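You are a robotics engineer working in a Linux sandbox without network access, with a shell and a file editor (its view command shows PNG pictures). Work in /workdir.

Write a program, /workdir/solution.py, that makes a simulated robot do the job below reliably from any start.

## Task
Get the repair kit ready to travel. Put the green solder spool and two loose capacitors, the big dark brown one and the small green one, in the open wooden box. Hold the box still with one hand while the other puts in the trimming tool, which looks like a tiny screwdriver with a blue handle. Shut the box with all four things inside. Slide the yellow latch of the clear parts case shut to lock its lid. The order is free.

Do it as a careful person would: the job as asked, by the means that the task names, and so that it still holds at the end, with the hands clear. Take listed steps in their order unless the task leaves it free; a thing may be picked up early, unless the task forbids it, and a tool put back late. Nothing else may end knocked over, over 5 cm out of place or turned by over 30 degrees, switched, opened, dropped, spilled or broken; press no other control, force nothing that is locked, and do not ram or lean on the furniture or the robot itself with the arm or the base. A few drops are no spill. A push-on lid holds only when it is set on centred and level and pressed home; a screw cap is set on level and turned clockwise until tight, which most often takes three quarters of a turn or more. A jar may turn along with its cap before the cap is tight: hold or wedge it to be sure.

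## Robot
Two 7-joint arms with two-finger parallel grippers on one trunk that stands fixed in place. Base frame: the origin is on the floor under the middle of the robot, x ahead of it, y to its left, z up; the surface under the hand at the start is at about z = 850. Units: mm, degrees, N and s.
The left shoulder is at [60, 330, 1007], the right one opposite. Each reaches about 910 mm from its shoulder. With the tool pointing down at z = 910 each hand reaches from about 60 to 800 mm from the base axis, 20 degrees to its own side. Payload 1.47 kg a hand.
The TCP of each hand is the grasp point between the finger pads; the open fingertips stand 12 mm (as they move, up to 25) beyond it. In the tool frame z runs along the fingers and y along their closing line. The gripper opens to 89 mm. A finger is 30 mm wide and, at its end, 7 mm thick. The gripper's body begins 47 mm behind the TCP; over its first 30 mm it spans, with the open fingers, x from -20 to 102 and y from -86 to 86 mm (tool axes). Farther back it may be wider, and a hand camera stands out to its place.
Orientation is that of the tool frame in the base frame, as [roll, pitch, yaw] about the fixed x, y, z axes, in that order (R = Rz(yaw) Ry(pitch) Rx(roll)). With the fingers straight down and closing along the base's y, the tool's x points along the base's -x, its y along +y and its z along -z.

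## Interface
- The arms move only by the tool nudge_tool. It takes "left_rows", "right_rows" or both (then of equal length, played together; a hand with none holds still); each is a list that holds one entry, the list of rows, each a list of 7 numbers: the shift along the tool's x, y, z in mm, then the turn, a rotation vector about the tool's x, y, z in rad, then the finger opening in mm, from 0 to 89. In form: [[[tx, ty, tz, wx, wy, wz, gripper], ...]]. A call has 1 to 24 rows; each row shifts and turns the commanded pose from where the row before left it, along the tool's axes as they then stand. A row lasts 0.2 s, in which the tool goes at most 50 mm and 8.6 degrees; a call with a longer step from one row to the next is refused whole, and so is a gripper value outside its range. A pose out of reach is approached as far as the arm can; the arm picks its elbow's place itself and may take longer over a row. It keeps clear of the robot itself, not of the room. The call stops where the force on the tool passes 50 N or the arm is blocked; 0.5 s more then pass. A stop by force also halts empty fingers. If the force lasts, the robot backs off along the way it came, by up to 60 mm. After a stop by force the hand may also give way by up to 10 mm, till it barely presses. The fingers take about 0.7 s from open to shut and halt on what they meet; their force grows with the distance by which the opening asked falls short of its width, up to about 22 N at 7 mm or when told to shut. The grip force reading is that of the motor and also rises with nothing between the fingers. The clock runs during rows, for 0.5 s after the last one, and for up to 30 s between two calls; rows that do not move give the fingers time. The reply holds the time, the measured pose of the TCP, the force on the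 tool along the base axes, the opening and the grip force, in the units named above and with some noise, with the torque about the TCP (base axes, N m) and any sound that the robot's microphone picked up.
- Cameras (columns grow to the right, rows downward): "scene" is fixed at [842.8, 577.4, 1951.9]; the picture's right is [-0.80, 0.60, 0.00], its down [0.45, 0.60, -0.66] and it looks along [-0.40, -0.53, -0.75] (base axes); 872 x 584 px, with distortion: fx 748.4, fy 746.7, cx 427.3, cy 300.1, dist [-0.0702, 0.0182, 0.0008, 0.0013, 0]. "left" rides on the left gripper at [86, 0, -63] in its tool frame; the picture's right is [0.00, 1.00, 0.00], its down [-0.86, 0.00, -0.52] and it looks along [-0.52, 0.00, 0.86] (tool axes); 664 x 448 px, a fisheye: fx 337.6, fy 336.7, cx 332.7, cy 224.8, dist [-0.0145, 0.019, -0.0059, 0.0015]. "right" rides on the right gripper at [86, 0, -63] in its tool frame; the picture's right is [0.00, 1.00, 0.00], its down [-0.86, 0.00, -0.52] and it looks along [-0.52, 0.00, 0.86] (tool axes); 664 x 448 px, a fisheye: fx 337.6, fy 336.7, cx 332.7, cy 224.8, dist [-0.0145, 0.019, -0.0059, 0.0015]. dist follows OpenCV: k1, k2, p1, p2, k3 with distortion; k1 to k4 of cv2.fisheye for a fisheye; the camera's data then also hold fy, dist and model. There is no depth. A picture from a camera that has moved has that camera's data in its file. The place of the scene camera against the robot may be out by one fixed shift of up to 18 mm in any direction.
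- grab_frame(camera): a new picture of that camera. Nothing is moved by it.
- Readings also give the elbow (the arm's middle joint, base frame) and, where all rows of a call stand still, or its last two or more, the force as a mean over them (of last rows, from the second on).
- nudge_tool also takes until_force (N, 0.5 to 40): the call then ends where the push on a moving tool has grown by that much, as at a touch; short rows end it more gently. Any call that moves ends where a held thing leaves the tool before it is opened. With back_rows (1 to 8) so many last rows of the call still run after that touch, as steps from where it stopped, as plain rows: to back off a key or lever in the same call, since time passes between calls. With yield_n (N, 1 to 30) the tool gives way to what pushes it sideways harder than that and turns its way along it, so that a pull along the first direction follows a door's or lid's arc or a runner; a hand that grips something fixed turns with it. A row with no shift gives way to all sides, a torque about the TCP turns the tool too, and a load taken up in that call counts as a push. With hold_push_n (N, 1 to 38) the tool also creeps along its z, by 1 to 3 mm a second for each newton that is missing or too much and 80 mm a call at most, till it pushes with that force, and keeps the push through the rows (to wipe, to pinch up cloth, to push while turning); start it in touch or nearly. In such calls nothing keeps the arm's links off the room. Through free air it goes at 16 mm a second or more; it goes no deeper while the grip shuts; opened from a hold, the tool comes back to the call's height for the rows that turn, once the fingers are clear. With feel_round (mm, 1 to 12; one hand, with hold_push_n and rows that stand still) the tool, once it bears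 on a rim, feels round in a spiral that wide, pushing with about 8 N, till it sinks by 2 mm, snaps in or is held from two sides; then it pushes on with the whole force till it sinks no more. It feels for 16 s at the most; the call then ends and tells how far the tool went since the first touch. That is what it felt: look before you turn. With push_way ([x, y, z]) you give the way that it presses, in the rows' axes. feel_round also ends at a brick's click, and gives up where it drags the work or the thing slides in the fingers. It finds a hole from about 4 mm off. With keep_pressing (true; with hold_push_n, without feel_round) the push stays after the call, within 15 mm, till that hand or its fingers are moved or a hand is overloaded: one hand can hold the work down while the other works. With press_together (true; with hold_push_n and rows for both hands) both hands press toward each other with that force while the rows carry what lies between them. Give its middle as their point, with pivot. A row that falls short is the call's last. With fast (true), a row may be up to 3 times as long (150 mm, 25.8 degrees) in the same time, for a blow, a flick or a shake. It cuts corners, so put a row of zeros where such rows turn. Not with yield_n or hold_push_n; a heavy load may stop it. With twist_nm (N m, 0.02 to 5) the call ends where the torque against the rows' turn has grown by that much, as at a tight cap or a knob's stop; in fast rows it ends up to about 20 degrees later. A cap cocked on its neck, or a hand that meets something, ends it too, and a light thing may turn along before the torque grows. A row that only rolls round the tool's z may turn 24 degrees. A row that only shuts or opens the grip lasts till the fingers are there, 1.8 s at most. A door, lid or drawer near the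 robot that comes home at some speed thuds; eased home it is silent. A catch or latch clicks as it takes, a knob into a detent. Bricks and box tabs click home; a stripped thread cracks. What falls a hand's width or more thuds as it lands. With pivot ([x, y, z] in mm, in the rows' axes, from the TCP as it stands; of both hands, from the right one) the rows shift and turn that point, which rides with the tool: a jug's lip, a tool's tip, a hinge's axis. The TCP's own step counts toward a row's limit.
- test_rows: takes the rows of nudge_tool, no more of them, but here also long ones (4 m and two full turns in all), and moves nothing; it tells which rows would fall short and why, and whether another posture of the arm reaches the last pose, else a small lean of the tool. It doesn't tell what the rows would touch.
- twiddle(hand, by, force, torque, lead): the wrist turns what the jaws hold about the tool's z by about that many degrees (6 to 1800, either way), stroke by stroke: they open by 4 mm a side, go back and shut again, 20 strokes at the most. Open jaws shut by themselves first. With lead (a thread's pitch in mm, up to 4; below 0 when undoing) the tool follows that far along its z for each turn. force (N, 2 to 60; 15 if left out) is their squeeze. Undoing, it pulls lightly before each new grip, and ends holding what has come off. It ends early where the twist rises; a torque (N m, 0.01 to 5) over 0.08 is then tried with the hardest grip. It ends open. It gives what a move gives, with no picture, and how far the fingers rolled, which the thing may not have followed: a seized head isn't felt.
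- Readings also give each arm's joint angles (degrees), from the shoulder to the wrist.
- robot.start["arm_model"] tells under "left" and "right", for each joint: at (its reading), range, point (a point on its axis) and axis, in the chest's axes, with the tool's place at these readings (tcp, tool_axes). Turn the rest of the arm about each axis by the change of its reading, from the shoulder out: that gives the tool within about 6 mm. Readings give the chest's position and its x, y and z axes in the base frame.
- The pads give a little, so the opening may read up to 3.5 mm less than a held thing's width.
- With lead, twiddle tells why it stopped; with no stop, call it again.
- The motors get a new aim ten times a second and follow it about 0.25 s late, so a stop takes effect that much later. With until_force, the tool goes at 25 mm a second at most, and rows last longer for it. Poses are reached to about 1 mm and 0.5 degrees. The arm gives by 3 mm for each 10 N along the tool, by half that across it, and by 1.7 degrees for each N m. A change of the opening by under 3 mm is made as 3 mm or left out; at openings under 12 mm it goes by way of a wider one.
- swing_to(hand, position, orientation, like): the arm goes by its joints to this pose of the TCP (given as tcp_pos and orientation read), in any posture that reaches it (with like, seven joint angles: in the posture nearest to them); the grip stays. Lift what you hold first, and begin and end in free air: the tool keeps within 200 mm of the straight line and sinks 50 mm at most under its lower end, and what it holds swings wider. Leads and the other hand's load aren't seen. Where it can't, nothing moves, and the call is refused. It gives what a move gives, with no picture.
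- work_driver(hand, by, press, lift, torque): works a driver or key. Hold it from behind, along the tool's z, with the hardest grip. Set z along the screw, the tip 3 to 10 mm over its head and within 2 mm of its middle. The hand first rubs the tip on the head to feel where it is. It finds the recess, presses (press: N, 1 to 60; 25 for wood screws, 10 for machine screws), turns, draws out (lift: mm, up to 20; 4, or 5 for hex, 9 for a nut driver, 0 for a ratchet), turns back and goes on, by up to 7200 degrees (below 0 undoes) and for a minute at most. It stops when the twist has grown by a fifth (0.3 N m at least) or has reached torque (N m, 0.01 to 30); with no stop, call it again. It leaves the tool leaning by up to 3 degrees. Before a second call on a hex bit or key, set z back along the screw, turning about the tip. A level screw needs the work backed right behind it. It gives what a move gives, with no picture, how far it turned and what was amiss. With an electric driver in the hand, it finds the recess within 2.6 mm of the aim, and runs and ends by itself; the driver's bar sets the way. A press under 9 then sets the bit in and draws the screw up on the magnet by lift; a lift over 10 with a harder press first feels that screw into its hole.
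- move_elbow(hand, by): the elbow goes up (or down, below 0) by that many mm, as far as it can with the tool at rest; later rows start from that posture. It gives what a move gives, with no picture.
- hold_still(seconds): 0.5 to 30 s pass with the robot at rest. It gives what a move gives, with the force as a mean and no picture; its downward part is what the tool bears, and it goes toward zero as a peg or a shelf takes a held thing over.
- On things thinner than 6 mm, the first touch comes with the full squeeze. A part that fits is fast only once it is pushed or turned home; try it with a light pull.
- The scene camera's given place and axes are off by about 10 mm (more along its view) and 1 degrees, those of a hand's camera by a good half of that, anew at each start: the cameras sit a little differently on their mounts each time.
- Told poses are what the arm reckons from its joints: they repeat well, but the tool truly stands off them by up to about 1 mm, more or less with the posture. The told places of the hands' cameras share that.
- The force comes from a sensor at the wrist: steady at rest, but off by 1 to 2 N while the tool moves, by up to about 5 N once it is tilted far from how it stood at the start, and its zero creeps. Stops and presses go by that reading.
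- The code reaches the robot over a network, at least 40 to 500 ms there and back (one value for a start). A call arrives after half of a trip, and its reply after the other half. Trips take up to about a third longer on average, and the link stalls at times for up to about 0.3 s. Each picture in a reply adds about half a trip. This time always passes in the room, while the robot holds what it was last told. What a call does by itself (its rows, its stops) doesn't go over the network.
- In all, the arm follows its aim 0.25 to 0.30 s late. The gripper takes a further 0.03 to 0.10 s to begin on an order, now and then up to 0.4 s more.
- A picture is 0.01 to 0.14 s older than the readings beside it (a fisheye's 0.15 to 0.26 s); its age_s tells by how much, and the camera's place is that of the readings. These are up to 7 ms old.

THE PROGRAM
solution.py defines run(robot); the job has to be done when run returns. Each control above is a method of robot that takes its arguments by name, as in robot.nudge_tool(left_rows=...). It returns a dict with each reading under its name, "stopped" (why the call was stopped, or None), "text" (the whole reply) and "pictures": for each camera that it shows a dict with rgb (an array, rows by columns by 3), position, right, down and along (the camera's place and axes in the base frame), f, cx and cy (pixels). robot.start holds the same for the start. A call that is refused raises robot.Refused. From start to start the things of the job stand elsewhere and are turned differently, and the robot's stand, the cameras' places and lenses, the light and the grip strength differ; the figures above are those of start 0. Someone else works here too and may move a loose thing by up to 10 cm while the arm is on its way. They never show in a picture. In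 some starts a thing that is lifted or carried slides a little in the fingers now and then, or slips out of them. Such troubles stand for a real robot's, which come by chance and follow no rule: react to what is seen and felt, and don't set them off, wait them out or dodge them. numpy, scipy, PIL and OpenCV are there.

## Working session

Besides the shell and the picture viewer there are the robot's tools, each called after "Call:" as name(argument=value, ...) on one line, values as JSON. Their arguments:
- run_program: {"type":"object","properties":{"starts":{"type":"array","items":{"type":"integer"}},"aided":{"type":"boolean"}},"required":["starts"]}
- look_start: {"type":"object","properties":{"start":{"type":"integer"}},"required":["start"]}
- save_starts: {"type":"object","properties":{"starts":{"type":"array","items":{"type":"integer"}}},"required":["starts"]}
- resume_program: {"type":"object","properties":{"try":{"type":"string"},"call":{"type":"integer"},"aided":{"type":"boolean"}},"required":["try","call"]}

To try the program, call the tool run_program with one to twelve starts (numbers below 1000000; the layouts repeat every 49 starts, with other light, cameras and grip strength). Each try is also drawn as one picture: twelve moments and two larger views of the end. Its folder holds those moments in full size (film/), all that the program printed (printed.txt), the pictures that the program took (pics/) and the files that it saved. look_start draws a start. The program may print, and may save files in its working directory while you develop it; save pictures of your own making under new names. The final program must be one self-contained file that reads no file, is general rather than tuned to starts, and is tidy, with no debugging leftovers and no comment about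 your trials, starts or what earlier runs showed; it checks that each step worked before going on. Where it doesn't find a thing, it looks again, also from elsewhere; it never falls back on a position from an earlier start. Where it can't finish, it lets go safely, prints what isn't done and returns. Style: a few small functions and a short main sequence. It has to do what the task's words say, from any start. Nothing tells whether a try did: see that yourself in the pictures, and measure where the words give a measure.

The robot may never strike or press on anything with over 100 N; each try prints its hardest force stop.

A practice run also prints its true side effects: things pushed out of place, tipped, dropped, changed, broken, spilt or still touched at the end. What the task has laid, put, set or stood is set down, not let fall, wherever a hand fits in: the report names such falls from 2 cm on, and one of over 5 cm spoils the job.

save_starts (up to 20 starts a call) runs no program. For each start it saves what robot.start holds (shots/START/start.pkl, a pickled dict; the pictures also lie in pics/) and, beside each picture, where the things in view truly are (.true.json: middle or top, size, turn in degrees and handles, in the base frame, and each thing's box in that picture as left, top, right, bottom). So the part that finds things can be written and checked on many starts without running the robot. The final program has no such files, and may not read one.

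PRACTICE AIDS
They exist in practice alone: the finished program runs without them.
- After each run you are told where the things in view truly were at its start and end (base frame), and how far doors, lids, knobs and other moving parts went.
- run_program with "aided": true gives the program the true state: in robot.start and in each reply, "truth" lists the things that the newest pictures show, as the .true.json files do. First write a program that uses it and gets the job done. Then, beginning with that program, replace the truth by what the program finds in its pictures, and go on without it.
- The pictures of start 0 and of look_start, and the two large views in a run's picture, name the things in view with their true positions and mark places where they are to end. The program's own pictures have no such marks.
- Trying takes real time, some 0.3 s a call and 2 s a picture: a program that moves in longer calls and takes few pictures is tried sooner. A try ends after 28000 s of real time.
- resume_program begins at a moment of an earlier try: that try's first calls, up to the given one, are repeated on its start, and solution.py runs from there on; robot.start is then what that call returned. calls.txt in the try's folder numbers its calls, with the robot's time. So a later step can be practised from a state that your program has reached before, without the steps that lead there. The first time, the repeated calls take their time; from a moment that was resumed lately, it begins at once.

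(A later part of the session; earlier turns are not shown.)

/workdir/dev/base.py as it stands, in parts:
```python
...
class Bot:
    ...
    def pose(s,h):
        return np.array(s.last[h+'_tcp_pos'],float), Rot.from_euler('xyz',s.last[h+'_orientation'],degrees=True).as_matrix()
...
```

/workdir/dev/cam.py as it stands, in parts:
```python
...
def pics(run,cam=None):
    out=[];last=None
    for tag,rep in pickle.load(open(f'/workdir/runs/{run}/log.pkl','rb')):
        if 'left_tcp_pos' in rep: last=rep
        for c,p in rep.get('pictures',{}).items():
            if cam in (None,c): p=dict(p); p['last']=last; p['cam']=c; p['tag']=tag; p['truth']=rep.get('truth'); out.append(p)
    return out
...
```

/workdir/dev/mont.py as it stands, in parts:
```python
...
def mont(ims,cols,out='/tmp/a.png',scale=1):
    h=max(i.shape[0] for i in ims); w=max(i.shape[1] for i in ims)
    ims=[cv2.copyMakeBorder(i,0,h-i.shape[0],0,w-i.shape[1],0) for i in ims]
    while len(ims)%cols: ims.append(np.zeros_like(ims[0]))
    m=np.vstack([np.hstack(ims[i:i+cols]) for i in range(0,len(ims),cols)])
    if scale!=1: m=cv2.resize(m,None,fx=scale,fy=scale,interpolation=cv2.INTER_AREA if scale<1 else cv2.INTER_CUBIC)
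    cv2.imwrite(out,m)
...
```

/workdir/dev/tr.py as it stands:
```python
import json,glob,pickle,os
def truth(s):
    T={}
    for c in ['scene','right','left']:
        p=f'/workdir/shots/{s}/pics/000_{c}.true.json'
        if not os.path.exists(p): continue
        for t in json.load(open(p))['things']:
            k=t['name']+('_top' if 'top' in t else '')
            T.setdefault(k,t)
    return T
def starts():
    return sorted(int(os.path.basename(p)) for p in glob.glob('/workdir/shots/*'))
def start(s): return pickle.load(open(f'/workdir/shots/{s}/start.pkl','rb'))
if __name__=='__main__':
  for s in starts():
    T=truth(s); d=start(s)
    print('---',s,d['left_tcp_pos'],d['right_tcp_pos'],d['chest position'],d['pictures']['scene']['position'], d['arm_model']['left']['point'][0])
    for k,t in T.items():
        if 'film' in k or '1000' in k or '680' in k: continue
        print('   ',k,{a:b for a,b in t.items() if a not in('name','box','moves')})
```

```bash
cd /workdir/dev; cat fitlib.py boxfit.py fing2.py tab.py; python3 tab.py
```

```text
from cam import *
from scipy.spatial import ConvexHull
import itertools
def cuboid(x,y,z): return np.array(list(itertools.product(x,y,z)),float)
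def rz(a): return Rot.from_euler('z',a,degrees=True).as_matrix()
def ry(a): return Rot.from_euler('y',a,degrees=True).as_matrix()
def sdist(parts,c,R,rays):
    """signed angular distance (px) of rays (camera frame) to the silhouette of convex parts"""
    out=[]
    for V in parts:
        Y=(V-c)@R; m=Y.mean(0); m/=np.linalg.norm(m); Y=Y/(Y@m)[:,None]
        u=np.cross(m,[0.3,0.9,0.1]); u/=np.linalg.norm(u); v=np.cross(m,u)
        h=Y[ConvexHull(np.stack([Y@u,Y@v],1)).vertices]
        n=np.cross(np.roll(h,-1,0),h); n/=np.linalg.norm(n,axis=1)[:,None]
        out.append((rays@n.T).max(1))
    return 337*np.min(out,0)
def balance(p):
    im=p['rgb'].astype(np.float32)+2
    g=im.sum(2); sat=(im.max(2)-im.min(2))/im.max(2)
    sel=(g>np.percentile(g,60))&(sat<0.3)
    return im/np.median(im[sel],0)
def contour(soft,keep=None,minarea=300,up=3):
    m=(cv2.resize(soft.astype(np.float32),None,fx=up,fy=up,interpolation=cv2.INTER_LINEAR)>0).astype(np.uint8)
    cs=[c[:,0] for c in cv2.findContours(m,cv2.RETR_EXTERNAL,cv2.CHAIN_APPROX_NONE)[0] if cv2.contourArea(c)>minarea*up*up]
    c=(np.vstack(cs)[::up]+.5)/up-.5
    ok=(c[:,0]>2)&(c[:,1]>2)&(c[:,0]<soft.shape[1]-3)&(c[:,1]<soft.shape[0]-3)
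    return c[ok]
def rect(p,f,o,u,v,ur,vr,s=3,grid=10,gam=.6):
    a=np.arange(ur[0],ur[1],1/s); b=np.arange(vr[0],vr[1],1/s)
    X=np.asarray(o,float)+a[None,:,None]*np.asarray(u)+b[:,None,None]*np.asarray(v)
    uv=proj(p,X,f).astype(np.float32); im=cv2.remap(p['rgb'],uv[...,0],uv[...,1],cv2.INTER_CUBIC)
    im=(255*(im/255.)**gam).astype(np.uint8)[...,::-1].copy()
    for x in range(-300,300,grid):
        for y in range(-400,400,grid):
            if ur[0]<=x<ur[1] and vr[0]<=y<vr[1]:
                cv2.circle(im,(round((x-ur[0])*s),round((y-vr[0])*s)),2 if x%50==0 and y%50==0 else 1,(0,0,255) if x==0 or y==0 else (255,255,0),-1)
    return im
from fitlib import *; from tr import *; from mont import mont
np.set_printoptions(precision=2,suppress=True,linewidth=150)
L=pics('004_start0','left')+[start(0)['pictures']['left']]+pics('006_start0','left')
R=pics('006_start0','right'); R=[R[0],R[-1]]
def brown(p):
    b=balance(p); b=cv2.GaussianBlur(b,(0,0),0.7)
    return np.minimum((b[...,0]-b[...,1])/(b.sum(2)+.1)-0.075, 0.6-b.mean(2))
def parts(x):
    cx,cy,yaw,bx,by,z0,l0,l1,ly,t0,t1=x
    body=cuboid([-bx,bx],[-by,by],[z0,46]); lid=cuboid([l0,l1],[-ly,ly],[t0,t1])@ry(-105).T+[-48,0,46]
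    return [v@rz(yaw).T+[cx,cy,850] for v in(body,lid)]
D=[(p,contour(brown(p),minarea=2000)) for p in L+R]
D=[(p,c,local_rays(p,c)) for p,c in D]
def res(x):
    r=[]
    for i,(p,c,rays) in enumerate(D):
        f=(x[11:17] if i<len(L) else x[17:23])*[1,1,1,.01,.01,.01]
        r.append(sdist(parts(x[:11]),*frame(p,f),rays)-x[23])
    return np.concatenate(r+[(x[:3]-[327,164,118.1])*[5,5,5],x[11:23]/np.tile([6,6,6,1,1,1],2)])
x=np.r_[327,164,118,46,71,4,2,95,71,0,7,np.zeros(13)]
for fs in(8,3,1): s=least_squares(res,x,loss='cauchy',f_scale=fs); x=s.x; print(x,np.median(abs(s.fun)))
pickle.dump({'left':x[11:17]*[1,1,1,.01,.01,.01],'right':x[17:23]*[1,1,1,.01,.01,.01]},open('fix0.pkl','wb'))
ims=[]
for i,(p,c,rays) in enumerate(D):
    f=(x[11:17] if i<len(L) else x[17:23])*[1,1,1,.01,.01,.01]
    d=sdist(parts(x[:11]),*frame(p,f),rays)-x[23]; print(i,np.median(abs(d)))
    im=p['rgb'][...,::-1].copy()
    for (u,v),e in zip(c,d): im[int(v+.5),int(u+.5)]=(0,255,0) if abs(e)<1 else (0,0,255) if e>0 else (255,0,0)
    ims.append(im)
mont(ims,3,scale=.7)
from gt import *
X=pickle.load(open('gt.pkl','rb'))[8:].reshape(8,10)
def fedge(g):
    g=cv2.resize(g,None,fx=3,fy=3,interpolation=cv2.INTER_CUBIC); k=np.ones((19,19),np.uint8)
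    hi,lo=cv2.dilate(g,k),cv2.erode(g,k)
    m=(g<np.where(hi-lo>.25,(hi+lo)/2,.4)).astype(np.uint8)
    e=(m>cv2.erode(m,np.ones((3,3),np.uint8)))&(hi-lo>.3)&(lo<.3)
    v,u=np.nonzero(e); c=(np.c_[u,v]+.5)/3-.5
    return c[(c[:,1]>200)&(c[:,1]<444)&(abs(c[:,0]-332)<275)][::7]
def fparts(d,w=88.8):
    pw,pl,ch,rt,hw,hl,hc,ht,bw,bt,b0,kw,ky,kz,kr,dy,dz,qy,qz,ow,oy,oz,orr=d
    oc=lambda ys,pw,z0,z1,ch:np.array([[s*x,y,z] for s in(-1,1) for y in ys for x,z in[(pw-ch,z0),(pw,z0-ch),(pw,z1+ch),(pw-ch,z1)]])
    pad=oc((dy,rt),pw,-1,-pl,ch); hold=oc((rt,ht),hw,0,-hl,hc)
    back=cuboid([-bw,bw],[5,bt],[-45,-b0])
    kn=prism([-kw,kw],np.vstack([ring((ky,-kz),kr),ring((qy-w/2,qz-tip(w)),kr)]))
    ol=prism([-ow,ow],np.vstack([ring((ky,-kz),5),ring((oy,-oz),orr)]))
    return [(v+[0,w/2,tip(w)+dz])*[1,s,1] for v in(pad,hold,back,kn,ol) for s in(1,-1)]
D=[]
for (s,h,pose,B,Fg),x in zip(sets,X):
    P=[p for p in pics(f'009_start{s}',h) if p['tag']!='fing']; g=dark(P); c=fedge(g); D.append((P[0],g,c,local_rays(P[0],c),x[:6]))
d0=np.array([15,39,2,2,16,40,2,6.5,9,13,11,14,11,46,5.5,0,-1,20,-76,6,26,61,6])
if __name__=='__main__':
  keep=[abs(sdist(fparts(d0),*mount(f*S),r))<8 for p,g,c,r,f in D]
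  def res(y):
    d=y[:23]; return np.concatenate([sdist(fparts(d),*mount((f+y[23+6*i:29+6*i])*S),r[k]) for i,((p,g,c,r,f),k) in enumerate(zip(D,keep))]+[(d-d0)*.3,y[23:]*np.tile([1,1,1,4,4,4],8)*.7])
  y=np.r_[d0,np.zeros(48)]
  for fs in(3,1,.5): o=least_squares(res,y,loss='cauchy',f_scale=fs,max_nfev=8); y=o.x
  print(y[:23],np.median(abs(o.fun))); print(y[23:].reshape(8,6)); pickle.dump(y,open('fy.pkl','wb'))
  ims=[]
  for i,(p,g,c,r,f) in enumerate(D):
    x=np.zeros(7)
    for fs in(20,6,2,.5): x=least_squares(lambda x:np.r_[sdist(fparts(y[:23]),*mount(x[:6]*S),r)-x[6],x/[7,7,7,1,1,1,.3]*.3],x,loss='cauchy',f_scale=fs).x
    print(x[:6]-f,x[6])
    e=sdist(fparts(y[:23]),*mount(x[:6]*S),r)-x[6]
    im=cv2.resize(cv2.cvtColor((np.clip(g,0,1)**.6*255).astype(np.uint8),cv2.COLOR_GRAY2BGR),None,fx=2,fy=2,interpolation=cv2.INTER_CUBIC)
    for (u,v),q in zip(c,e): cv2.circle(im,(int(2*u+1),int(2*v+1)),1,(0,255,0) if abs(q)<.5 else (0,0,255) if q>0 else (255,0,0),-1)
    ims.append(im[440:])
  mont([ims[0],ims[2],ims[7]],1,scale=.8)
from tr import *
for s in starts():
    T=truth(s)
    f=lambda k:(('%4d %4d %4d'%(*T[k]['centre'][:2],T[k]['yaw']))+(' t%d'%T[k]['tilt'] if T[k]['tilt'] else '')) if k in T else '   --   '
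    print('%2d'%s,'box',f('wooden box'),'lid',T['wooden box lid']['now'],'| sp',f('solder spool'),'| big',f('4700 microfarad radial capacitor'),'| sm',f('470 microfarad 50 volt radial capacitor'),'| tool',f('trimming tool'),'| latch',T['case latch']['centre'] if 'case latch' in T else None, T.get('case latch',{}).get('now'), [k for k in T if not any(a in k for a in ['box','spool','capac','trimm','latch'])])
 0 box  327  164  118 lid 105.0 | sp  502 -281  -26 | big  347 -290  -46 | sm  385  -97  144 | tool  293 -282 -109 | latch [674.0, -299.0, 907.0] 0.0 ['empty label core']
 1 box  306   64  -48 t180 lid -0.0 | sp  385   33 -108 | big  311  -85   22 | sm  233   26  -49 | tool  462 -188  -35 | latch [624.0, -199.0, 907.0] 0.0 []
 2 box  251  193  137 lid 105.0 | sp  231  -98  161 | big  204   70  -71 | sm  261 -205  104 | tool  291   29   74 | latch [574.0, -249.0, 907.0] 0.0 []
 3 box  343  208    8 lid 105.0 | sp  377   29  -87 | big  435 -274  -26 | sm  502 -254   45 | tool  486 -198   24 | latch [674.0, -249.0, 907.0] 0.0 ['empty label core']
 4 box  224   83   40 lid 105.0 | sp  327  -85  -69 | big  348   91  115 | sm  190 -352  133 | tool  277 -243  148 | latch [574.0, -249.0, 907.0] 0.0 ['empty label core']
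 5 box  306   13  -13 lid 105.0 | sp  317 -132  -15 | big  271  138 -110 | sm  277 -282 -170 | tool  430 -362 -127 | latch [624.0, -249.0, 907.0] 0.0 []
 6 box  355  106  119 lid 105.0 | sp  402  -17 -106 | big  332 -187 -108 | sm  362 -125  124 | tool  388 -256  174 | latch [624.0, -249.0, 907.0] 0.0 []
 7 box  353   33   58 lid 105.0 | sp  406 -175  110 | big  424 -110  -77 | sm  245 -382   13 | tool  344 -269  -24 | latch [624.0, -299.0, 907.0] 0.0 []
 8 box  340  178   67 lid 105.0 | sp  356   53   89 | big  272   32   -7 | sm  263 -385   14 | tool  428 -331  -90 | latch [624.0, -299.0, 907.0] 0.0 []
 9 box  393   18 -168 lid 105.0 | sp  453 -161   82 | big  350 -166   -1 | sm  496 -301  -76 | tool  378 -294  116 | latch [674.0, -299.0, 907.0] 0.0 []
10 box  388  208   28 lid 105.0 | sp  340 -114  -78 | big  247  -97   67 | sm  236 -219  -54 | tool  404 -271   35 | latch [624.0, -249.0, 907.0] 0.0 []
12 box  271  175  171 lid 105.0 | sp  259   34  149 | big  226 -235 -166 | sm  331   14  113 | tool  367 -228   71 | latch [574.0, -249.0, 907.0] 0.0 []
13 box  339  173  161 lid 105.0 | sp  298  -33 -170 | big  221  -51   93 | sm  345 -262  132 | tool  387 -166   50 | latch [574.0, -199.0, 907.0] 0.0 []
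14 box  327  221  -72 lid 105.0 | sp  328 -191  151 | big  193   89   42 | sm  350  -63   22 | tool  181  -24  -73 | latch [574.0, -199.0, 907.0] 0.0 []
15 box  348  196  136 lid 105.0 | sp  357   49  -85 | big  282  -39   55 | sm  415 -262 -126 | tool  434 -360  -60 | latch [624.0, -199.0, 907.0] 0.0 []
16 box  298   89  153 lid 105.0 | sp  385 -144  139 | big  376 -209  166 | sm  235 -228  132 | tool  330 -217  -89 | latch [624.0, -249.0, 907.0] 0.0 ['empty label core']
17 box  379  375 -120 lid 105.0 | sp  449  -66   78 | big  389   44  147 | sm  403  -29   88 | tool  341 -217   95 | latch [674.0, -199.0, 907.0] 0.0 []
18 box  385  123  -51 lid 105.0 | sp  449  -21 -163 | big  345  -60 -101 | sm  461 -227    4 | tool  337 -279   68 | latch [674.0, -199.0, 907.0] 0.0 ['empty label core']
19 box  494  138 -113 lid 105.0 | sp  460 -220   -8 | big  298  -43  144 | sm  410 -312  -63 | tool  383 -161  -82 | latch [674.0, -249.0, 907.0] 0.0 ['empty label core']
20 box  328  135  -81 lid 105.0 | sp  437    7    5 | big  273  -47  115 | sm  400  -98  -42 | tool  280 -189   94 | latch [674.0, -249.0, 907.0] 0.0 ['empty label core']
21 box  358  332  -88 lid 105.0 | sp  236   16  118 | big  303 -275  137 | sm  242 -355   68 | tool  350 -147   47 | latch [624.0, -249.0, 907.0] 0.0 []
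22 box  418  234  167 lid 105.0 | sp  348  -48  152 | big  411   86  179 | sm  230 -369   80 | tool  324 -229  -36 | latch [624.0, -249.0, 907.0] 0.0 []
23 box  424    1  174 lid 105.0 | sp  289  123  -95 | big  295   12   56 | sm  339 -194  112 | tool  300 -325  120 | latch [674.0, -199.0, 907.0] 0.0 ['empty label core']
24 box  432  249  110 lid 105.0 | sp  356 -163 -115 | big  362  -30  -54 | sm  297   49  165 | tool  272 -200   90 | latch [674.0, -199.0, 907.0] 0.0 ['empty label core']
25 box  337  211  129 lid 105.0 | sp  414  -91  -17 | big  250   82 -104 | sm  405 -191   -3 | tool  242 -323  -95 | latch [624.0, -299.0, 907.0] 0.0 []
26 box  394  186   42 lid 105.0 | sp  405  -90 -162 | big  389 -155  146 | sm  441 -292 -137 | tool  451 -201   70 | latch [624.0, -299.0, 907.0] 0.0 []
27 box  264   73  116 lid 105.0 | sp  355  -81    3 | big  402   82  -90 | sm  270 -229 -137 | tool  215  -66  -60 | latch [574.0, -249.0, 907.0] 0.0 ['empty label core']
28 box  256  178  148 lid 105.0 | sp  346 -115  107 | big  330  -50   29 | sm  240 -249   -7 | tool  402 -171    5 | latch [574.0, -249.0, 907.0] 0.0 []
29 box  422  202  -86 lid 105.0 | sp  254 -226  -83 | big  349 -129  -26 | sm  419 -158  -69 | tool  352 -185   24 | latch [624.0, -249.0, 907.0] 0.0 []
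50 box  306   64  -48 t180 lid -0.0 | sp  385   33 -108 | big  311  -85   22 | sm  233   26  -49 | tool  462 -188  -35 | latch [624.0, -199.0, 907.0] 0.0 []
99 box  306   64  -48 t180 lid -0.0 | sp  385   33 -108 | big  311  -85   22 | sm  233   26  -49 | tool  462 -188  -35 | latch [624.0, -199.0, 907.0] 0.0 ['empty label core']
148 box  306   64  -48 t180 lid -0.0 | sp  385   33 -108 | big  311  -85   22 | sm  233   26  -49 | tool  462 -188  -35 | latch [624.0, -199.0, 907.0] 0.0 []
```

View /workdir/start0/pics/000_scene.png

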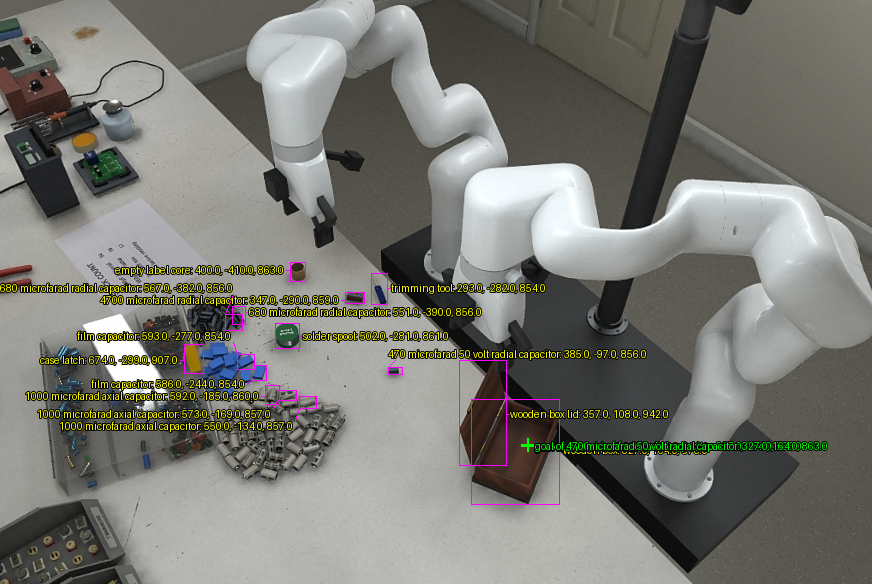

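```bash
cd /workdir/dev; cat gt.py fing.py mont.py col.py; python3 -c "
from tr import *
from mont import mont
d=start(0); print(d['arm_model']); print(d.keys())
ims=[]
for s in (0,5,16):
    d=start(s)
    ims+= [d['pictures'][c]['rgb'][...,::-1] for c in ('left','right')]
mont(ims,2)
print(truth(0))
"
```

```text
from fing import *
def brown(p):
    b=balance(p); b=cv2.GaussianBlur(b,(0,0),0.7)
    return np.minimum((b[...,0]-b[...,1])/(b.sum(2)+.1)-0.075, 0.6-b.mean(2))
def bparts(pose,d):
    bx,by,z0,l0,l1,ly,t0,t1=d
    body=cuboid([-bx,bx],[-by,by],[z0,46]); lid=cuboid([l0,l1],[-ly,ly],[t0,t1])@ry(-105).T+[-48,0,46]
    return [v@rz(pose[2]).T+[pose[0],pose[1],850] for v in(body,lid)]
S=np.array([1,1,1,.01,.01,.01])
sets=[]
for s in(5,6,7,16):
    t=truth(s)['wooden box']; pose=np.r_[t['centre'][:2],t['yaw']]
    for h in('left','right'):
        P=pics(f'009_start{s}',h); B=[]; Fg=[]
        for p in P:
            if p['tag'] in('box','start'):
                try: c=contour(brown(p),minarea=1500)[::6]
                except ValueError: continue
                r=local_rays(p,c); r=r[abs(sdist(bparts(pose,[45.6,70.8,6,4.5,96,70.5,.3,5.5]),*frame(p),r))<20]; B.append((p,r))
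            else:
                g=dark([p]); c=fcont(g); Fg.append((p,p['last'][h+'_width'],c,g))
        sets.append((s,h,pose,B,Fg))
if __name__=='__main__':
    mont([cv2.cvtColor((np.clip(Fg[k][3],0,1)**.6*255).astype(np.uint8),cv2.COLOR_GRAY2BGR)[220:] for s,h,pose,B,Fg in sets[:4] for k in (0,2)],2,scale=.8)
    def res(x):
        r=[]
        for i,(s,h,pose,B,Fg) in enumerate(sets):
            y=x[8+10*i:18+10*i]
            r+=[sdist(bparts(pose+y[7:],x[:8]),*frame(p,y[:6]*S),rays)-y[6] for p,rays in B]+[y[:6]/[6,6,6,1,1,1],y[7:]*2]
        return np.concatenate(r)
    x=np.r_[45.6,70.8,6,4.5,96,70.5,.3,5.5,np.zeros(80)]
    for fs in(6,2,.7): o=least_squares(res,x,loss='cauchy',f_scale=fs,max_nfev=12); x=o.x
    print(x[:8],np.median(abs(o.fun))); print(x[8:].reshape(8,10)); pickle.dump(x,open('gt.pkl','wb'))
from fitlib import *; from tr import *; from mont import mont
np.set_printoptions(precision=2,suppress=True,linewidth=170)
c0=np.array([86,0,-63.]); a=np.arctan2(.5161,.8565); R0=np.array([[0,1,0],[-np.cos(a),0,-np.sin(a)],[-np.sin(a),0,np.cos(a)]]).T
def tip(w): return -29.9+55*np.sqrt(1-((w-18)/110)**2)
def prism(xs,yz): return np.array([[x,y,z] for x in xs for y,z in yz],float)
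def ring(c,r,n=12,ph=0): t=np.arange(n)*2*np.pi/n+ph; return np.c_[c[0]+r*np.cos(t),c[1]+r*np.sin(t)]
def fparts(d,w):
    pw,pt,pl,ch,bw,bt,b0,kw,ky,kz,kr,dy,dz,qy,qz=d
    pad=np.array([[s*x,y,z] for s in(-1,1) for y in(0,pt) for x,z in[(pw-ch,0),(pw,-ch),(pw,-pl+ch),(pw-ch,-pl)]])+[0,dy,dz]
    back=cuboid([-bw,bw],[5,bt],[-45,-b0])
    kn=prism([-kw,kw],np.vstack([ring((ky,-kz),kr),ring((qy-w/2,qz-tip(w)),kr)]))
    return [(v+[0,w/2,tip(w)])*[1,s,1] for v in(pad,back,kn) for s in(1,-1)]
def mount(f): return c0+R0@f[:3],R0@Rot.from_rotvec(f[3:]).as_matrix()
def dark(P):
    g=np.max([cv2.GaussianBlur(balance(p).mean(2),(0,0),.6) for p in P],0)
    return g
def fcont(g,th=.5):
    s=th-g; s[:235]=-1; s[:,:70]=-1; s[:,-70:]=-1
    c=contour(s,minarea=2000); return c[(c[:,0]>73)&(c[:,0]<590)&(c[:,1]>238)]
if __name__=='__main__':
    F=pickle.load(open('fix0.pkl','rb'))
    L=pics('004_start0','left')+[start(0)['pictures']['left']]+pics('006_start0','left')
    R4=pics('004_start0','right')
    D=[(L,'left',88.8),(pics('008_start0','left')[-1:],'left',44.),(R4[:5],'right',88.8),(R4[7:8],'right',30.0),(R4[5:6],'right',49.9)]
    G=[dark(P) for P,_,_ in D]; C=[fcont(g) for g in G]
    d=np.array([16,7,41,1.5,9,13,9,14,11,46,6,0,0,20,-76.])
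    ims=[]
    for (P,h,w),g,c in zip(D,G,C):
        e=sdist(fparts(d,w),*mount(F[h]),local_rays(P[0],c))
        im=cv2.resize(cv2.cvtColor((np.clip(g,0,1)**.6*255).astype(np.uint8),cv2.COLOR_GRAY2BGR),None,fx=2,fy=2,interpolation=cv2.INTER_CUBIC)
        uv=np.mgrid[:896,:1328][::-1].transpose(1,2,0)/2-.25
        sd=sdist(fparts(d,w),*mount(F[h]),local_rays(P[0],uv[480:].reshape(-1,2))).reshape(416,1328)
        im=im[480:]; im[abs(sd)<.3]=(0,0,255); ims.append(im)
    mont([ims[i] for i in(0,2,3)],1)
import sys,cv2,numpy as np
def mont(ims,cols,out='/tmp/a.png',scale=1):
    h=max(i.shape[0] for i in ims); w=max(i.shape[1] for i in ims)
    ims=[cv2.copyMakeBorder(i,0,h-i.shape[0],0,w-i.shape[1],0) for i in ims]
    while len(ims)%cols: ims.append(np.zeros_like(ims[0]))
    m=np.vstack([np.hstack(ims[i:i+cols]) for i in range(0,len(ims),cols)])
    if scale!=1: m=cv2.resize(m,None,fx=scale,fy=scale,interpolation=cv2.INTER_AREA if scale<1 else cv2.INTER_CUBIC)
    cv2.imwrite(out,m)
if __name__=='__main__':
    cols=int(sys.argv[1]); sc=float(sys.argv[2]); ims=[]
    for f in sys.argv[3:]:
        im=cv2.imread(f); cv2.putText(im,f.split('/')[-1][:-4],(5,20),0,0.6,(0,0,255),2); ims.append(im)
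    mont(ims,cols,scale=sc)
from fitlib import *; from tr import *; from mont import mont
names={'spool':'solder spool','big':'4700 microfarad radial capacitor','small':'470 microfarad 50 volt radial capacitor','tool':'trimming tool','core':'empty label core','latch':'case latch','film':'film capacitor','680':'680 microfarad radial capacitor'}
rows={k:[] for k in names}
for s in starts():
    p=start(s)['pictures']['right']; b=balance(p); T=truth(s)
    for k,n in names.items():
        if n not in T: continue
        u,v=proj(p,T[n]['centre']).astype(int)
        if 32<u<630 and 32<v<300 and len(rows[k])<16:
            c=b[v-32:v+32,u-32:u+32]; rows[k].append(cv2.resize((np.clip(c*.8,0,1)**.8*255).astype(np.uint8)[...,::-1],(96,96),interpolation=cv2.INTER_CUBIC))
ims=[]
for k in names: ims+=rows[k]+[np.zeros((96,96,3),np.uint8)]*(16-len(rows[k]))
mont(ims,16)
{'left': {'at': [55.1, -16.34, -15.98, 104.39, -4.44, 91.34, -140.4], 'range': [[-175.0, 175.0], [-116.0, 118.0], [-175.0, 175.0], [-3.0, 181.0], [-175.0, 175.0], [-95.0, 178.0], [-175.0, 175.0]], 'point': [[60.0, 330.0, 0.0], [60.0, 330.0, 0.0], [12.8, 397.6, 281.2], [52.4, 366.2, 295.4], [318.6, 153.6, 380.7], [318.6, 153.6, 380.7], [377.1, 105.1, 283.7]], 'axis': [[0.0, 0.0, -1.0], [0.8201, 0.5722, 0.0], [0.161, -0.2308, -0.9596], [0.6373, 0.7668, -0.0775], [-0.77, 0.6376, -0.0236], [0.6378, 0.7702, -0.0001], [-0.0001, 0.0002, 1.0]], 'slides': [False, False, False, False, False, False, False], 'tcp': [377.1, 105.0, 133.9], 'tool_axes': [[-1.0, 0.0004, -0.0001], [0.0004, 1.0, -0.0002], [0.0001, -0.0002, -1.0]]}, 'right': {'at': [94.54, -41.45, -53.02, 104.66, -32.63, 101.25, -137.48], 'range': [[-175.0, 175.0], [-116.0, 118.0], [-175.0, 175.0], [-3.0, 181.0], [-175.0, 175.0], [-95.0, 178.0], [-175.0, 175.0]], 'point':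 [[60.0, -330.0, 0.0], [60.0, -330.0, 0.0], [75.4, -523.4, 219.6], [115.3, -496.4, 240.5], [381.6, -308.8, 371.5], [381.6, -308.8, 371.5], [437.7, -257.3, 274.5]], 'axis': [[0.0, 0.0, 1.0], [-0.9969, -0.0792, 0.0], [0.0524, -0.6599, 0.7495], [-0.6471, 0.5492, 0.5288], [0.7226, 0.663, 0.1955], [-0.6761, 0.7368, 0.0], [0.0003, 0.0004, -1.0]], 'slides': [False, False, False, False, False, False, False], 'tcp': [437.7, -257.3, 124.7], 'tool_axes': [[-1.0, -0.0003, -0.0003], [-0.0003, 1.0, 0.0004], [0.0003, 0.0004, -1.0]]}}
dict_keys(['stopped', 'text', 'time_s', 'left_tcp_pos', 'left_orientation', 'left_contact_force', 'left_moment', 'left_width', 'left_gripper_force', 'left_joint angles', 'left_elbow', 'right_tcp_pos', 'right_orientation', 'right_contact_force', 'right_moment', 'right_width', 'right_gripper_force', 'right_joint angles', 'right_elbow', 'chest position', 'chest axes', 'pictures', 'arm_model'])
{'solder spool': {'name': 'solder spool', 'centre': [502.0, -281.0, 861.0], 'size': [44.0, 44.0, 22.0], 'yaw': -26.0, 'tilt': 0, 'foot_top_z': [850.0, 872.0], 'box': [275, 323, 299, 348]}, 'wooden box_top': {'name': 'wooden box', 'top': [327.0, 164.0, 860.0], 'size': [76.0, 124.0], 'yaw': 118.0}, '4700 microfarad radial capacitor': {'name': '4700 microfarad radial capacitor', 'centre': [347.0, -290.0, 859.0], 'size': [40.0, 18.0, 18.0], 'yaw': -46.0, 'tilt': 0, 'foot_top_z': [850.0, 868.0], 'box': [345, 292, 364, 303]}, 'wooden box': {'name': 'wooden box', 'centre': [327.0, 164.0, 873.0], 'size': [100.0, 150.0, 46.0], 'yaw': 118.0, 'tilt': 0, 'foot_top_z': [850.0, 896.0], 'box': [471, 399, 559, 504]}, '470 microfarad 50 volt radial capacitor': {'name': '470 microfarad 50 volt radial capacitor', 'centre': [385.0, -97.0, 856.0], 'size': [28.0, 12.0, 12.0], 'yaw': 144.0, 'tilt':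 0, 'foot_top_z': [850.0, 862.0], 'box': [388, 367, 402, 374]}, 'trimming tool': {'name': 'trimming tool', 'centre': [293.0, -282.0, 854.0], 'size': [82.0, 13.0, 9.0], 'yaw': -109.0, 'tilt': 0, 'foot_top_z': [850.0, 859.0], 'box': [371, 273, 387, 304]}, 'wooden box lid': {'name': 'wooden box lid', 'centre': [357.0, 108.0, 942.0], 'handles': [[390.0, 110.0, 992.0]], 'moves': 'turns', 'axis': [0.88, 0.47, 0.0], 'pivot': [350.0, 122.0, 896.0], 'now': 105.0, 'shut_open': [0.0, 105.0], 'box': [459, 360, 506, 465]}, 'case latch': {'name': 'case latch', 'centre': [674.0, -299.0, 907.0], 'handles': [[676.0, -300.0, 909.0]], 'moves': 'slides', 'axis': [0.97, -0.25, 0.0], 'now': 0.0, 'shut_open': [12.0, 0.0], 'box': [184, 344, 203, 373]}, 'empty label core': {'name': 'empty label core', 'centre': [400.0, -410.0, 863.0], 'size': [28.0, 27.0, 26.0], 'yaw': -90.0, 'tilt': 0, 'foot_top_z': [850.0, 876.0], 'box': [290, 262, 305, 281]}, 'film capacitor': {'name': 'film capacitor', 'centre': [586.0, -244.0, 854.0], 'size': [26.0, 22.0, 8.0], 'yaw': -136.0, 'tilt': 0, 'foot_top_z': [850.0, 857.0], 'box': [251, 365, 266, 380]}, '1000 microfarad axial capacitor': {'name': '1000 microfarad axial capacitor', 'centre': [573.0, -169.0, 857.0], 'size': [31.0, 17.0, 15.0], 'yaw': -26.0, 'tilt': 30, 'foot_top_z': [846.0, 867.0], 'box': [277, 390, 296, 400]}, '680 microfarad radial capacitor': {'name': '680 microfarad radial capacitor', 'centre': [551.0, -390.0, 856.0], 'size': [46.0, 12.0, 12.0], 'yaw': -95.0, 'tilt': 30, 'foot_top_z': [848.0, 864.0], 'box': [232, 306, 245, 324]}}
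```

View /tmp/a.png

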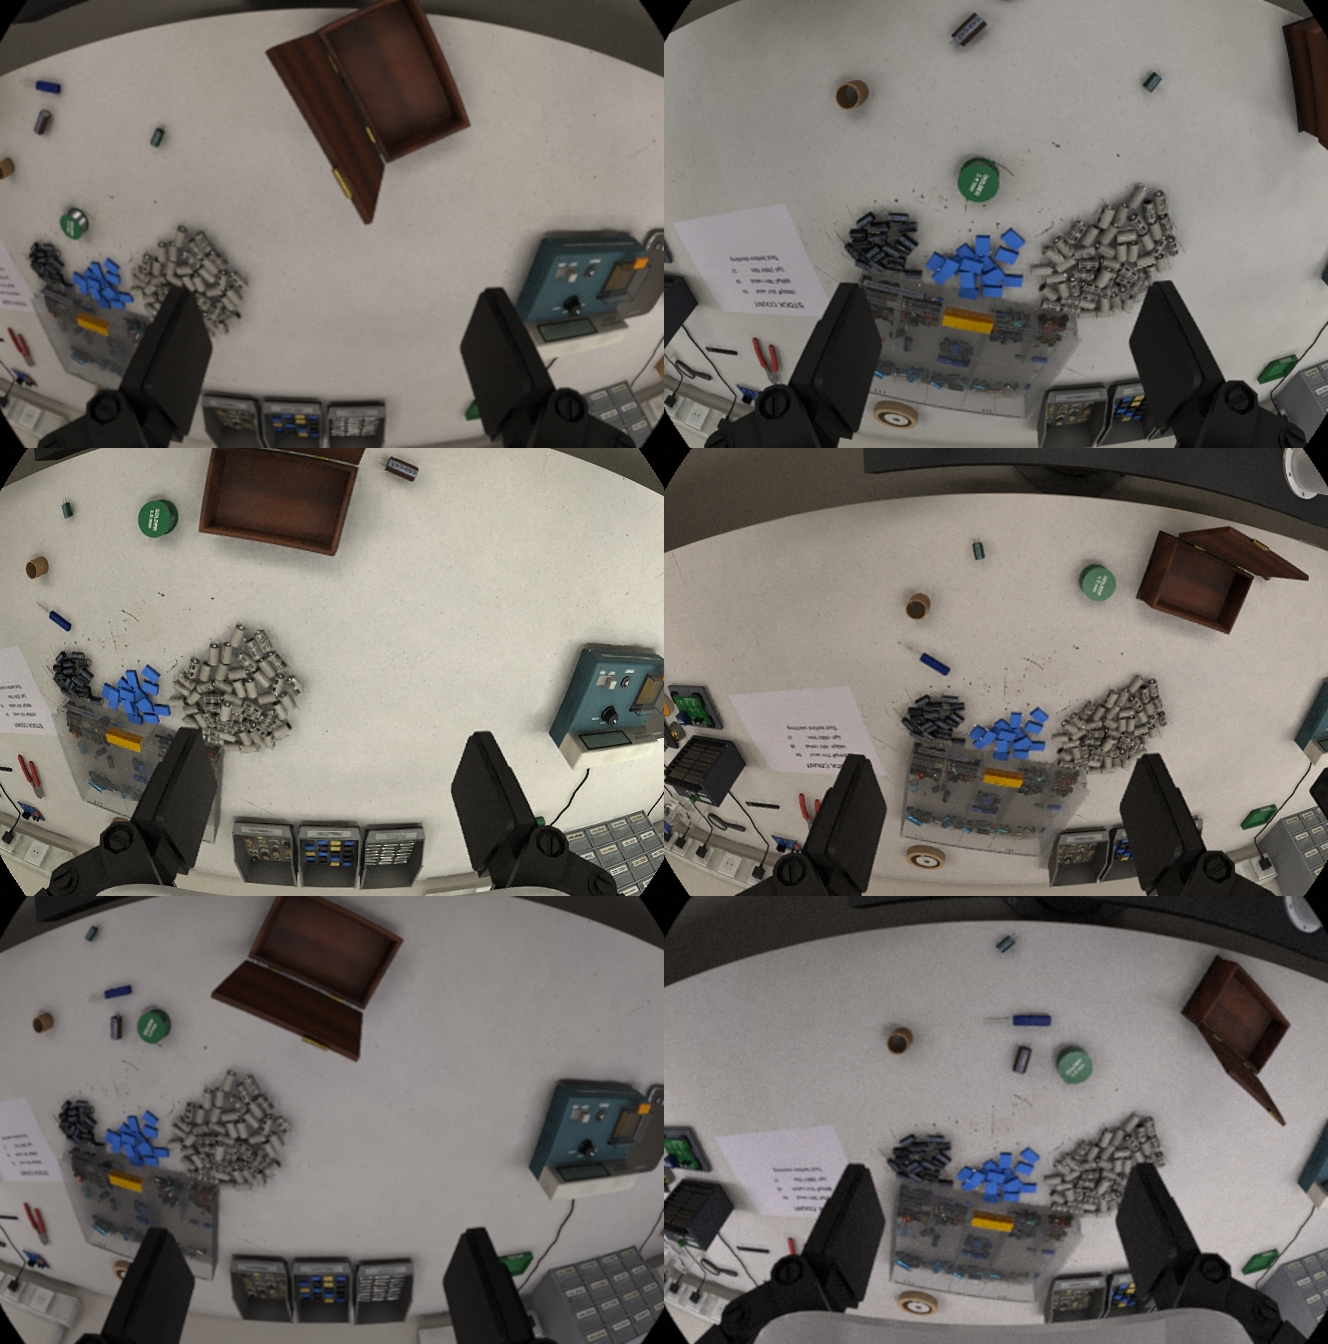

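```bash
cd /workdir/dev; cat > p1.py <<'EOF'
"""Pack the repair kit: four things into the wooden box, its lid shut, the parts case latched.

Units are mm, degrees and N. Poses are 4 x 4 matrices. A "block" is a pose whose axes are scaled to
the half sizes of a cuboid; everything that can collide is a stack of blocks.
"""
import itertools

import cv2
import numpy as np
from scipy.optimize import least_squares
from scipy.spatial import ConvexHull
from scipy.spatial.transform import Rotation

TABLE = 850.0
FLOOR, RIM = 10.0, 46.0
LID_OPEN = 105.0


class Trouble(Exception):
    """A step did not work."""


# ---------------------------------------------------------------- geometry

def shift(x=0.0, y=0.0, z=0.0):
    offset = np.stack(np.broadcast_arrays(x, y, z), -1)
    out = np.tile(np.eye(4), offset.shape[:-1] + (1, 1))
    out[..., :3, 3] = offset
    return out


def turn(x=0.0, y=0.0, z=0.0):
    vector = np.stack(np.broadcast_arrays(x, y, z), -1)
    out = np.tile(np.eye(4), vector.shape[:-1] + (1, 1))
    out[..., :3, :3] = Rotation.from_rotvec(vector, degrees=True).as_matrix()
    return out


def pose_of(position, axes):
    out = shift(*position)
    out[:3, :3] = Rotation.from_matrix(axes).as_matrix()
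    return out


def block(*spans):
    return shift(*np.mean(spans, 1)) @ np.diag([*np.ptp(spans, axis=1) / 2, 1])


def apply(pose, points):
    return points @ pose[:3, :3].T + pose[:3, 3]


def unit(vectors):
    return vectors / (np.linalg.norm(vectors, axis=-1, keepdims=True) + 1e-12)


def grid(*values):
    return np.array(list(itertools.product(*values)), float)


def ring(x, y, radius, count=16):
    angle = np.arange(count) * 2 * np.pi / count
    return np.c_[x + radius * np.cos(angle), y + radius * np.sin(angle)]


def prism(xs, section):
    return np.array([(x, y, z) for x in xs for y, z in section], float)


def corners(blocks):
    return [apply(b, grid(*[(-1, 1)] * 3)) for b in blocks]


def fingertip(opening):
    """How far the fingertips stand beyond the TCP."""
    return 55 * np.sqrt(1 - ((opening - 18) / 110) ** 2) - 30.5


def lid_pose(angle):
    return shift(-48, 0, RIM) @ turn(y=-np.asarray(angle))


# ---------------------------------------------------------------- seeing

class View:
    """A hand camera's picture, with colours scaled so that the table is white."""

    def __init__(self, picture, correction=np.eye(4)):
        axes = np.array([picture[name] for name in ("right", "down", "along")]).T
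        self.pose = pose_of(picture["position"], axes) @ correction
        self.lens = picture
        rgb = cv2.GaussianBlur(picture["rgb"].astype(np.float32) + 2, (0, 0), 0.7)
        light = rgb.sum(2)
        pale = (light >= np.percentile(light, 70)) & (rgb.min(2) > 0.65 * rgb.max(2))
        self.rgb = rgb / np.median(rgb[pale], 0) if pale.any() else rgb / 255
        self.grey = self.rgb.mean(2)
        self.tint = self.rgb / (self.rgb.sum(2, keepdims=True) + 0.1)

    def bend(self, angle):
        return 1 + angle ** 2 * np.polyval(self.lens["dist"][3::-1], angle ** 2)

    def rays(self, pixels):
        lens = self.lens
        flat = (np.asarray(pixels) - (lens["cx"], lens["cy"])) / (lens["f"], lens["fy"])
        angle = radius = np.linalg.norm(flat, axis=-1, keepdims=True)
        for _ in range(5):
            angle = radius / self.bend(angle)
        return np.concatenate([np.sin(angle) * unit(flat), np.cos(angle)], -1)

    def pixels(self, points):
        lens, local = self.lens, unit(apply(np.linalg.inv(self.pose), points))
        angle = np.arccos(local[..., 2:])
        return unit(local[..., :2]) * angle * self.bend(angle) * (lens["f"], lens["fy"]) + (lens["cx"], lens["cy"])

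    def ground(self, pixels, height):
        """Where the pixels' rays come down to this height above the table."""
        way, eye = self.rays(pixels) @ self.pose[:3, :3].T, self.pose[:3, 3]
        return eye + way * (TABLE + height - eye[2]) / np.minimum(way[..., 2:], -0.05)


def outline_distance(solids, camera, rays):
    """Signed distance, in about pixels, of camera rays from the outline of some convex solids."""
    distances = []
    for solid in solids:
        seen = unit(apply(np.linalg.inv(camera), solid))
        middle = unit(seen.mean(0))
        across = unit(np.cross(middle, (0.3, 0.9, 0.1)))
        flat = np.c_[seen @ across, seen @ np.cross(middle, across)] / (seen @ middle)[:, None]
        rim = seen[ConvexHull(flat, qhull_options="QJ").vertices]
        distances.append((rays @ unit(np.cross(np.roll(rim, -1, 0), rim)).T).max(1))
    return 337 * np.min(distances, 0)


def robust_fit(residuals, guess, scales):
    for scale in scales:
        guess = least_squares(residuals, guess, loss="cauchy", f_scale=scale, max_nfev=12).x
    return guess


def finger_solids(opening):
    def plate(ys, half, front, back, bevel):
        return np.array([(side * x, y, z) for side in (-1, 1) for y in ys for x, z in
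                         ((half - bevel, front), (half, front - bevel), (half, back + bevel), (half - bevel, back))])
    pin = (11.2, -45.7)
    root = (20.7 - opening / 2, -77.2 - fingertip(opening))
    parts = [plate((0.3, 2.2), 14.6, -1, -38.1, 1.7), plate((2.2, 7.2), 15.7, 0, -40.6, 2),
             grid((-8.1, 8.1), (5, 13.9), (-45, -11.6)),
             prism((-13.3, 13.3), np.r_[ring(*pin, 6), ring(*root, 6)]),
             prism((-9, 9), np.r_[ring(*pin, 5), ring(27.1, -60, 3.9)])]
    return [(part + (0, opening / 2, fingertip(opening) - 0.35)) * (1, side, 1) for part in parts for side in (1, -1)]


def finger_edges(views):
    """Rays along the edges of what stays dark in all these pictures: the open fingers."""
    grey = cv2.resize(np.max([view.grey for view in views], 0), None, fx=3, fy=3, interpolation=cv2.INTER_CUBIC)
    window = np.ones((19, 19), np.uint8)
    high, low = cv2.dilate(grey, window), cv2.erode(grey, window)
    dark = (grey < np.where(high - low > 0.25, (high + low) / 2, 0.35)).astype(np.uint8)
    dark = cv2.morphologyEx(dark, cv2.MORPH_OPEN, np.ones((7, 7), np.uint8))
    edge = (dark > cv2.erode(dark, np.ones((3, 3), np.uint8))) & (high - low > 0.3) & (low < 0.3)
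    pixels = (np.argwhere(edge)[:, ::-1] + 0.5) / 3 - 0.5
    height, width = views[0].grey.shape
    wanted = (pixels[:, 1] > 0.45 * height) & (pixels[:, 1] < height - 4) & (abs(pixels[:, 0] / width - 0.5) < 0.41)
    return views[0].rays(pixels[wanted][::9])


def calibrate(views, tool, opening):
    """The correction of a hand camera's place that makes the fingers appear where they are, or None."""
    rays, solids = finger_edges(views), finger_solids(opening)
    nominal = np.linalg.inv(tool) @ views[-1].pose

    def misfit(x):
        return outline_distance(solids, nominal @ shift(*x[:3]) @ turn(*x[3:6]), rays)

    def residuals(x):
        return np.r_[misfit(x) - x[6], x / (23, 23, 23, 2, 2, 2, 1)]

    tries = np.c_[grid(*[np.arange(-16, 17, 4)] * 3), np.zeros((729, 4))]
    x = max(tries, key=lambda x: np.exp(-misfit(x) ** 2 / 50).sum())
    x = robust_fit(residuals, x, (4, 1.5, 0.5))
    calibrate.n = (abs(misfit(x)) < 1).sum(), len(rays), x, rays, misfit(x)
    return shift(*x[:3]) @ turn(*x[3:6]) if (abs(misfit(x)) < 1).sum() > 150 else None
EOF
cat > t_cal.py <<'EOF'
from p1 import *
import cam,pickle,time,tr
np.set_printoptions(precision=2,suppress=True,linewidth=170)
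X=pickle.load(open('gt.pkl','rb'))[8:].reshape(8,10)
def tool(r,h): return pose_of(r[h+'_tcp_pos'],Rotation.from_euler('xyz',r[h+'_orientation'],degrees=True).as_matrix())
i=0
for s in (5,6,7,16):
  for h in('left','right'):
    P=[p for p in cam.pics(f'009_start{s}',h) if p['tag']!='fing']; t=time.time()
    V=[View(p) for p in P]; c=calibrate(V,tool(P[-1]['last'],h),88.8)
    n,m,x=calibrate.n[:3]; print(s,h,len(P),n,m,x,x[:6]-X[i,:6]*[1,1,1,.573,.573,.573],round(time.time()-t,1)); i+=1
    c=calibrate(V[:1],tool(P[0]['last'],h),88.8); n,m,y=calibrate.n[:3]; print('      single',n,m,y-x)
EOF
python3 t_cal.py
```

```text
5 left 5 331 405 [-1.28  3.7  -4.44  0.05  0.26 -0.98  0.06] [ 1.32 -1.07  0.17  0.04 -0.26  0.36] 3.5
      single 44 1880 [-60.24  19.81  13.74  -3.72  22.84 -17.9   -2.83]
5 right 5 288 299 [-0.82 -3.91 -2.73 -0.22 -0.22  0.03  0.08] [ 1.86  0.73  0.55  0.15 -0.26  0.1 ] 4.0
      single 50 1509 [ 43.79  17.08  18.25  -6.5  -14.74   6.25  -4.04]
6 left 5 283 361 [ -1.23  -9.02 -14.43  -0.27   0.07   0.02  -0.16] [ 1.02  2.1   0.32  0.4  -0.3   0.07] 4.0
      single 41 1272 [-59.41   9.68  43.71 -16.16  22.4  -20.62   3.63]
6 right 5 322 405 [ 3.14  1.81 -6.42  0.02  0.13 -0.3  -0.06] [-1.03  0.8   1.95 -0.05  0.25 -0.29] 4.2
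      single 68 1270 [ 55.48  15.88  32.68  -5.33 -24.88  17.5   -1.57]
7 left 5 282 296 [-0.57 -3.21  4.5  -0.33  0.28 -0.36 -0.14] [ 0.25  0.72  1.32  0.12 -0.16  0.06] 2.8
      single 23 1162 [-64.04  39.24  35.     6.46  33.82 -21.24  -8.15]
7 right 5 248 261 [-3.47 -9.93 -2.32 -0.59 -0.28 -0.45 -0.04] [-0.62 -0.14 -0.28 -0.06  0.07  0.08] 3.2
      single 31 1515 [ 11.91  18.77 -39.54   2.65  -0.55  -1.29  16.32]
16 left 5 237 346 [  4.34 -10.04   7.58  -0.1    0.65   0.35  -0.05] [-0.63 -0.15  0.27 -0.11  0.14 -0.12] 3.3
      single 38 1274 [-55.54  28.72   3.53 -15.52  21.14   2.91  -7.65]
16 right 5 314 421 [-1.71  8.1  -7.14 -0.89 -0.06  0.45 -0.12] [-1.49 -0.62  0.34  0.05  0.14  0.28] 2.6
      single 126 1193 [27.24  5.3  -7.93 -0.05 -7.1   7.44  0.7 ]
```

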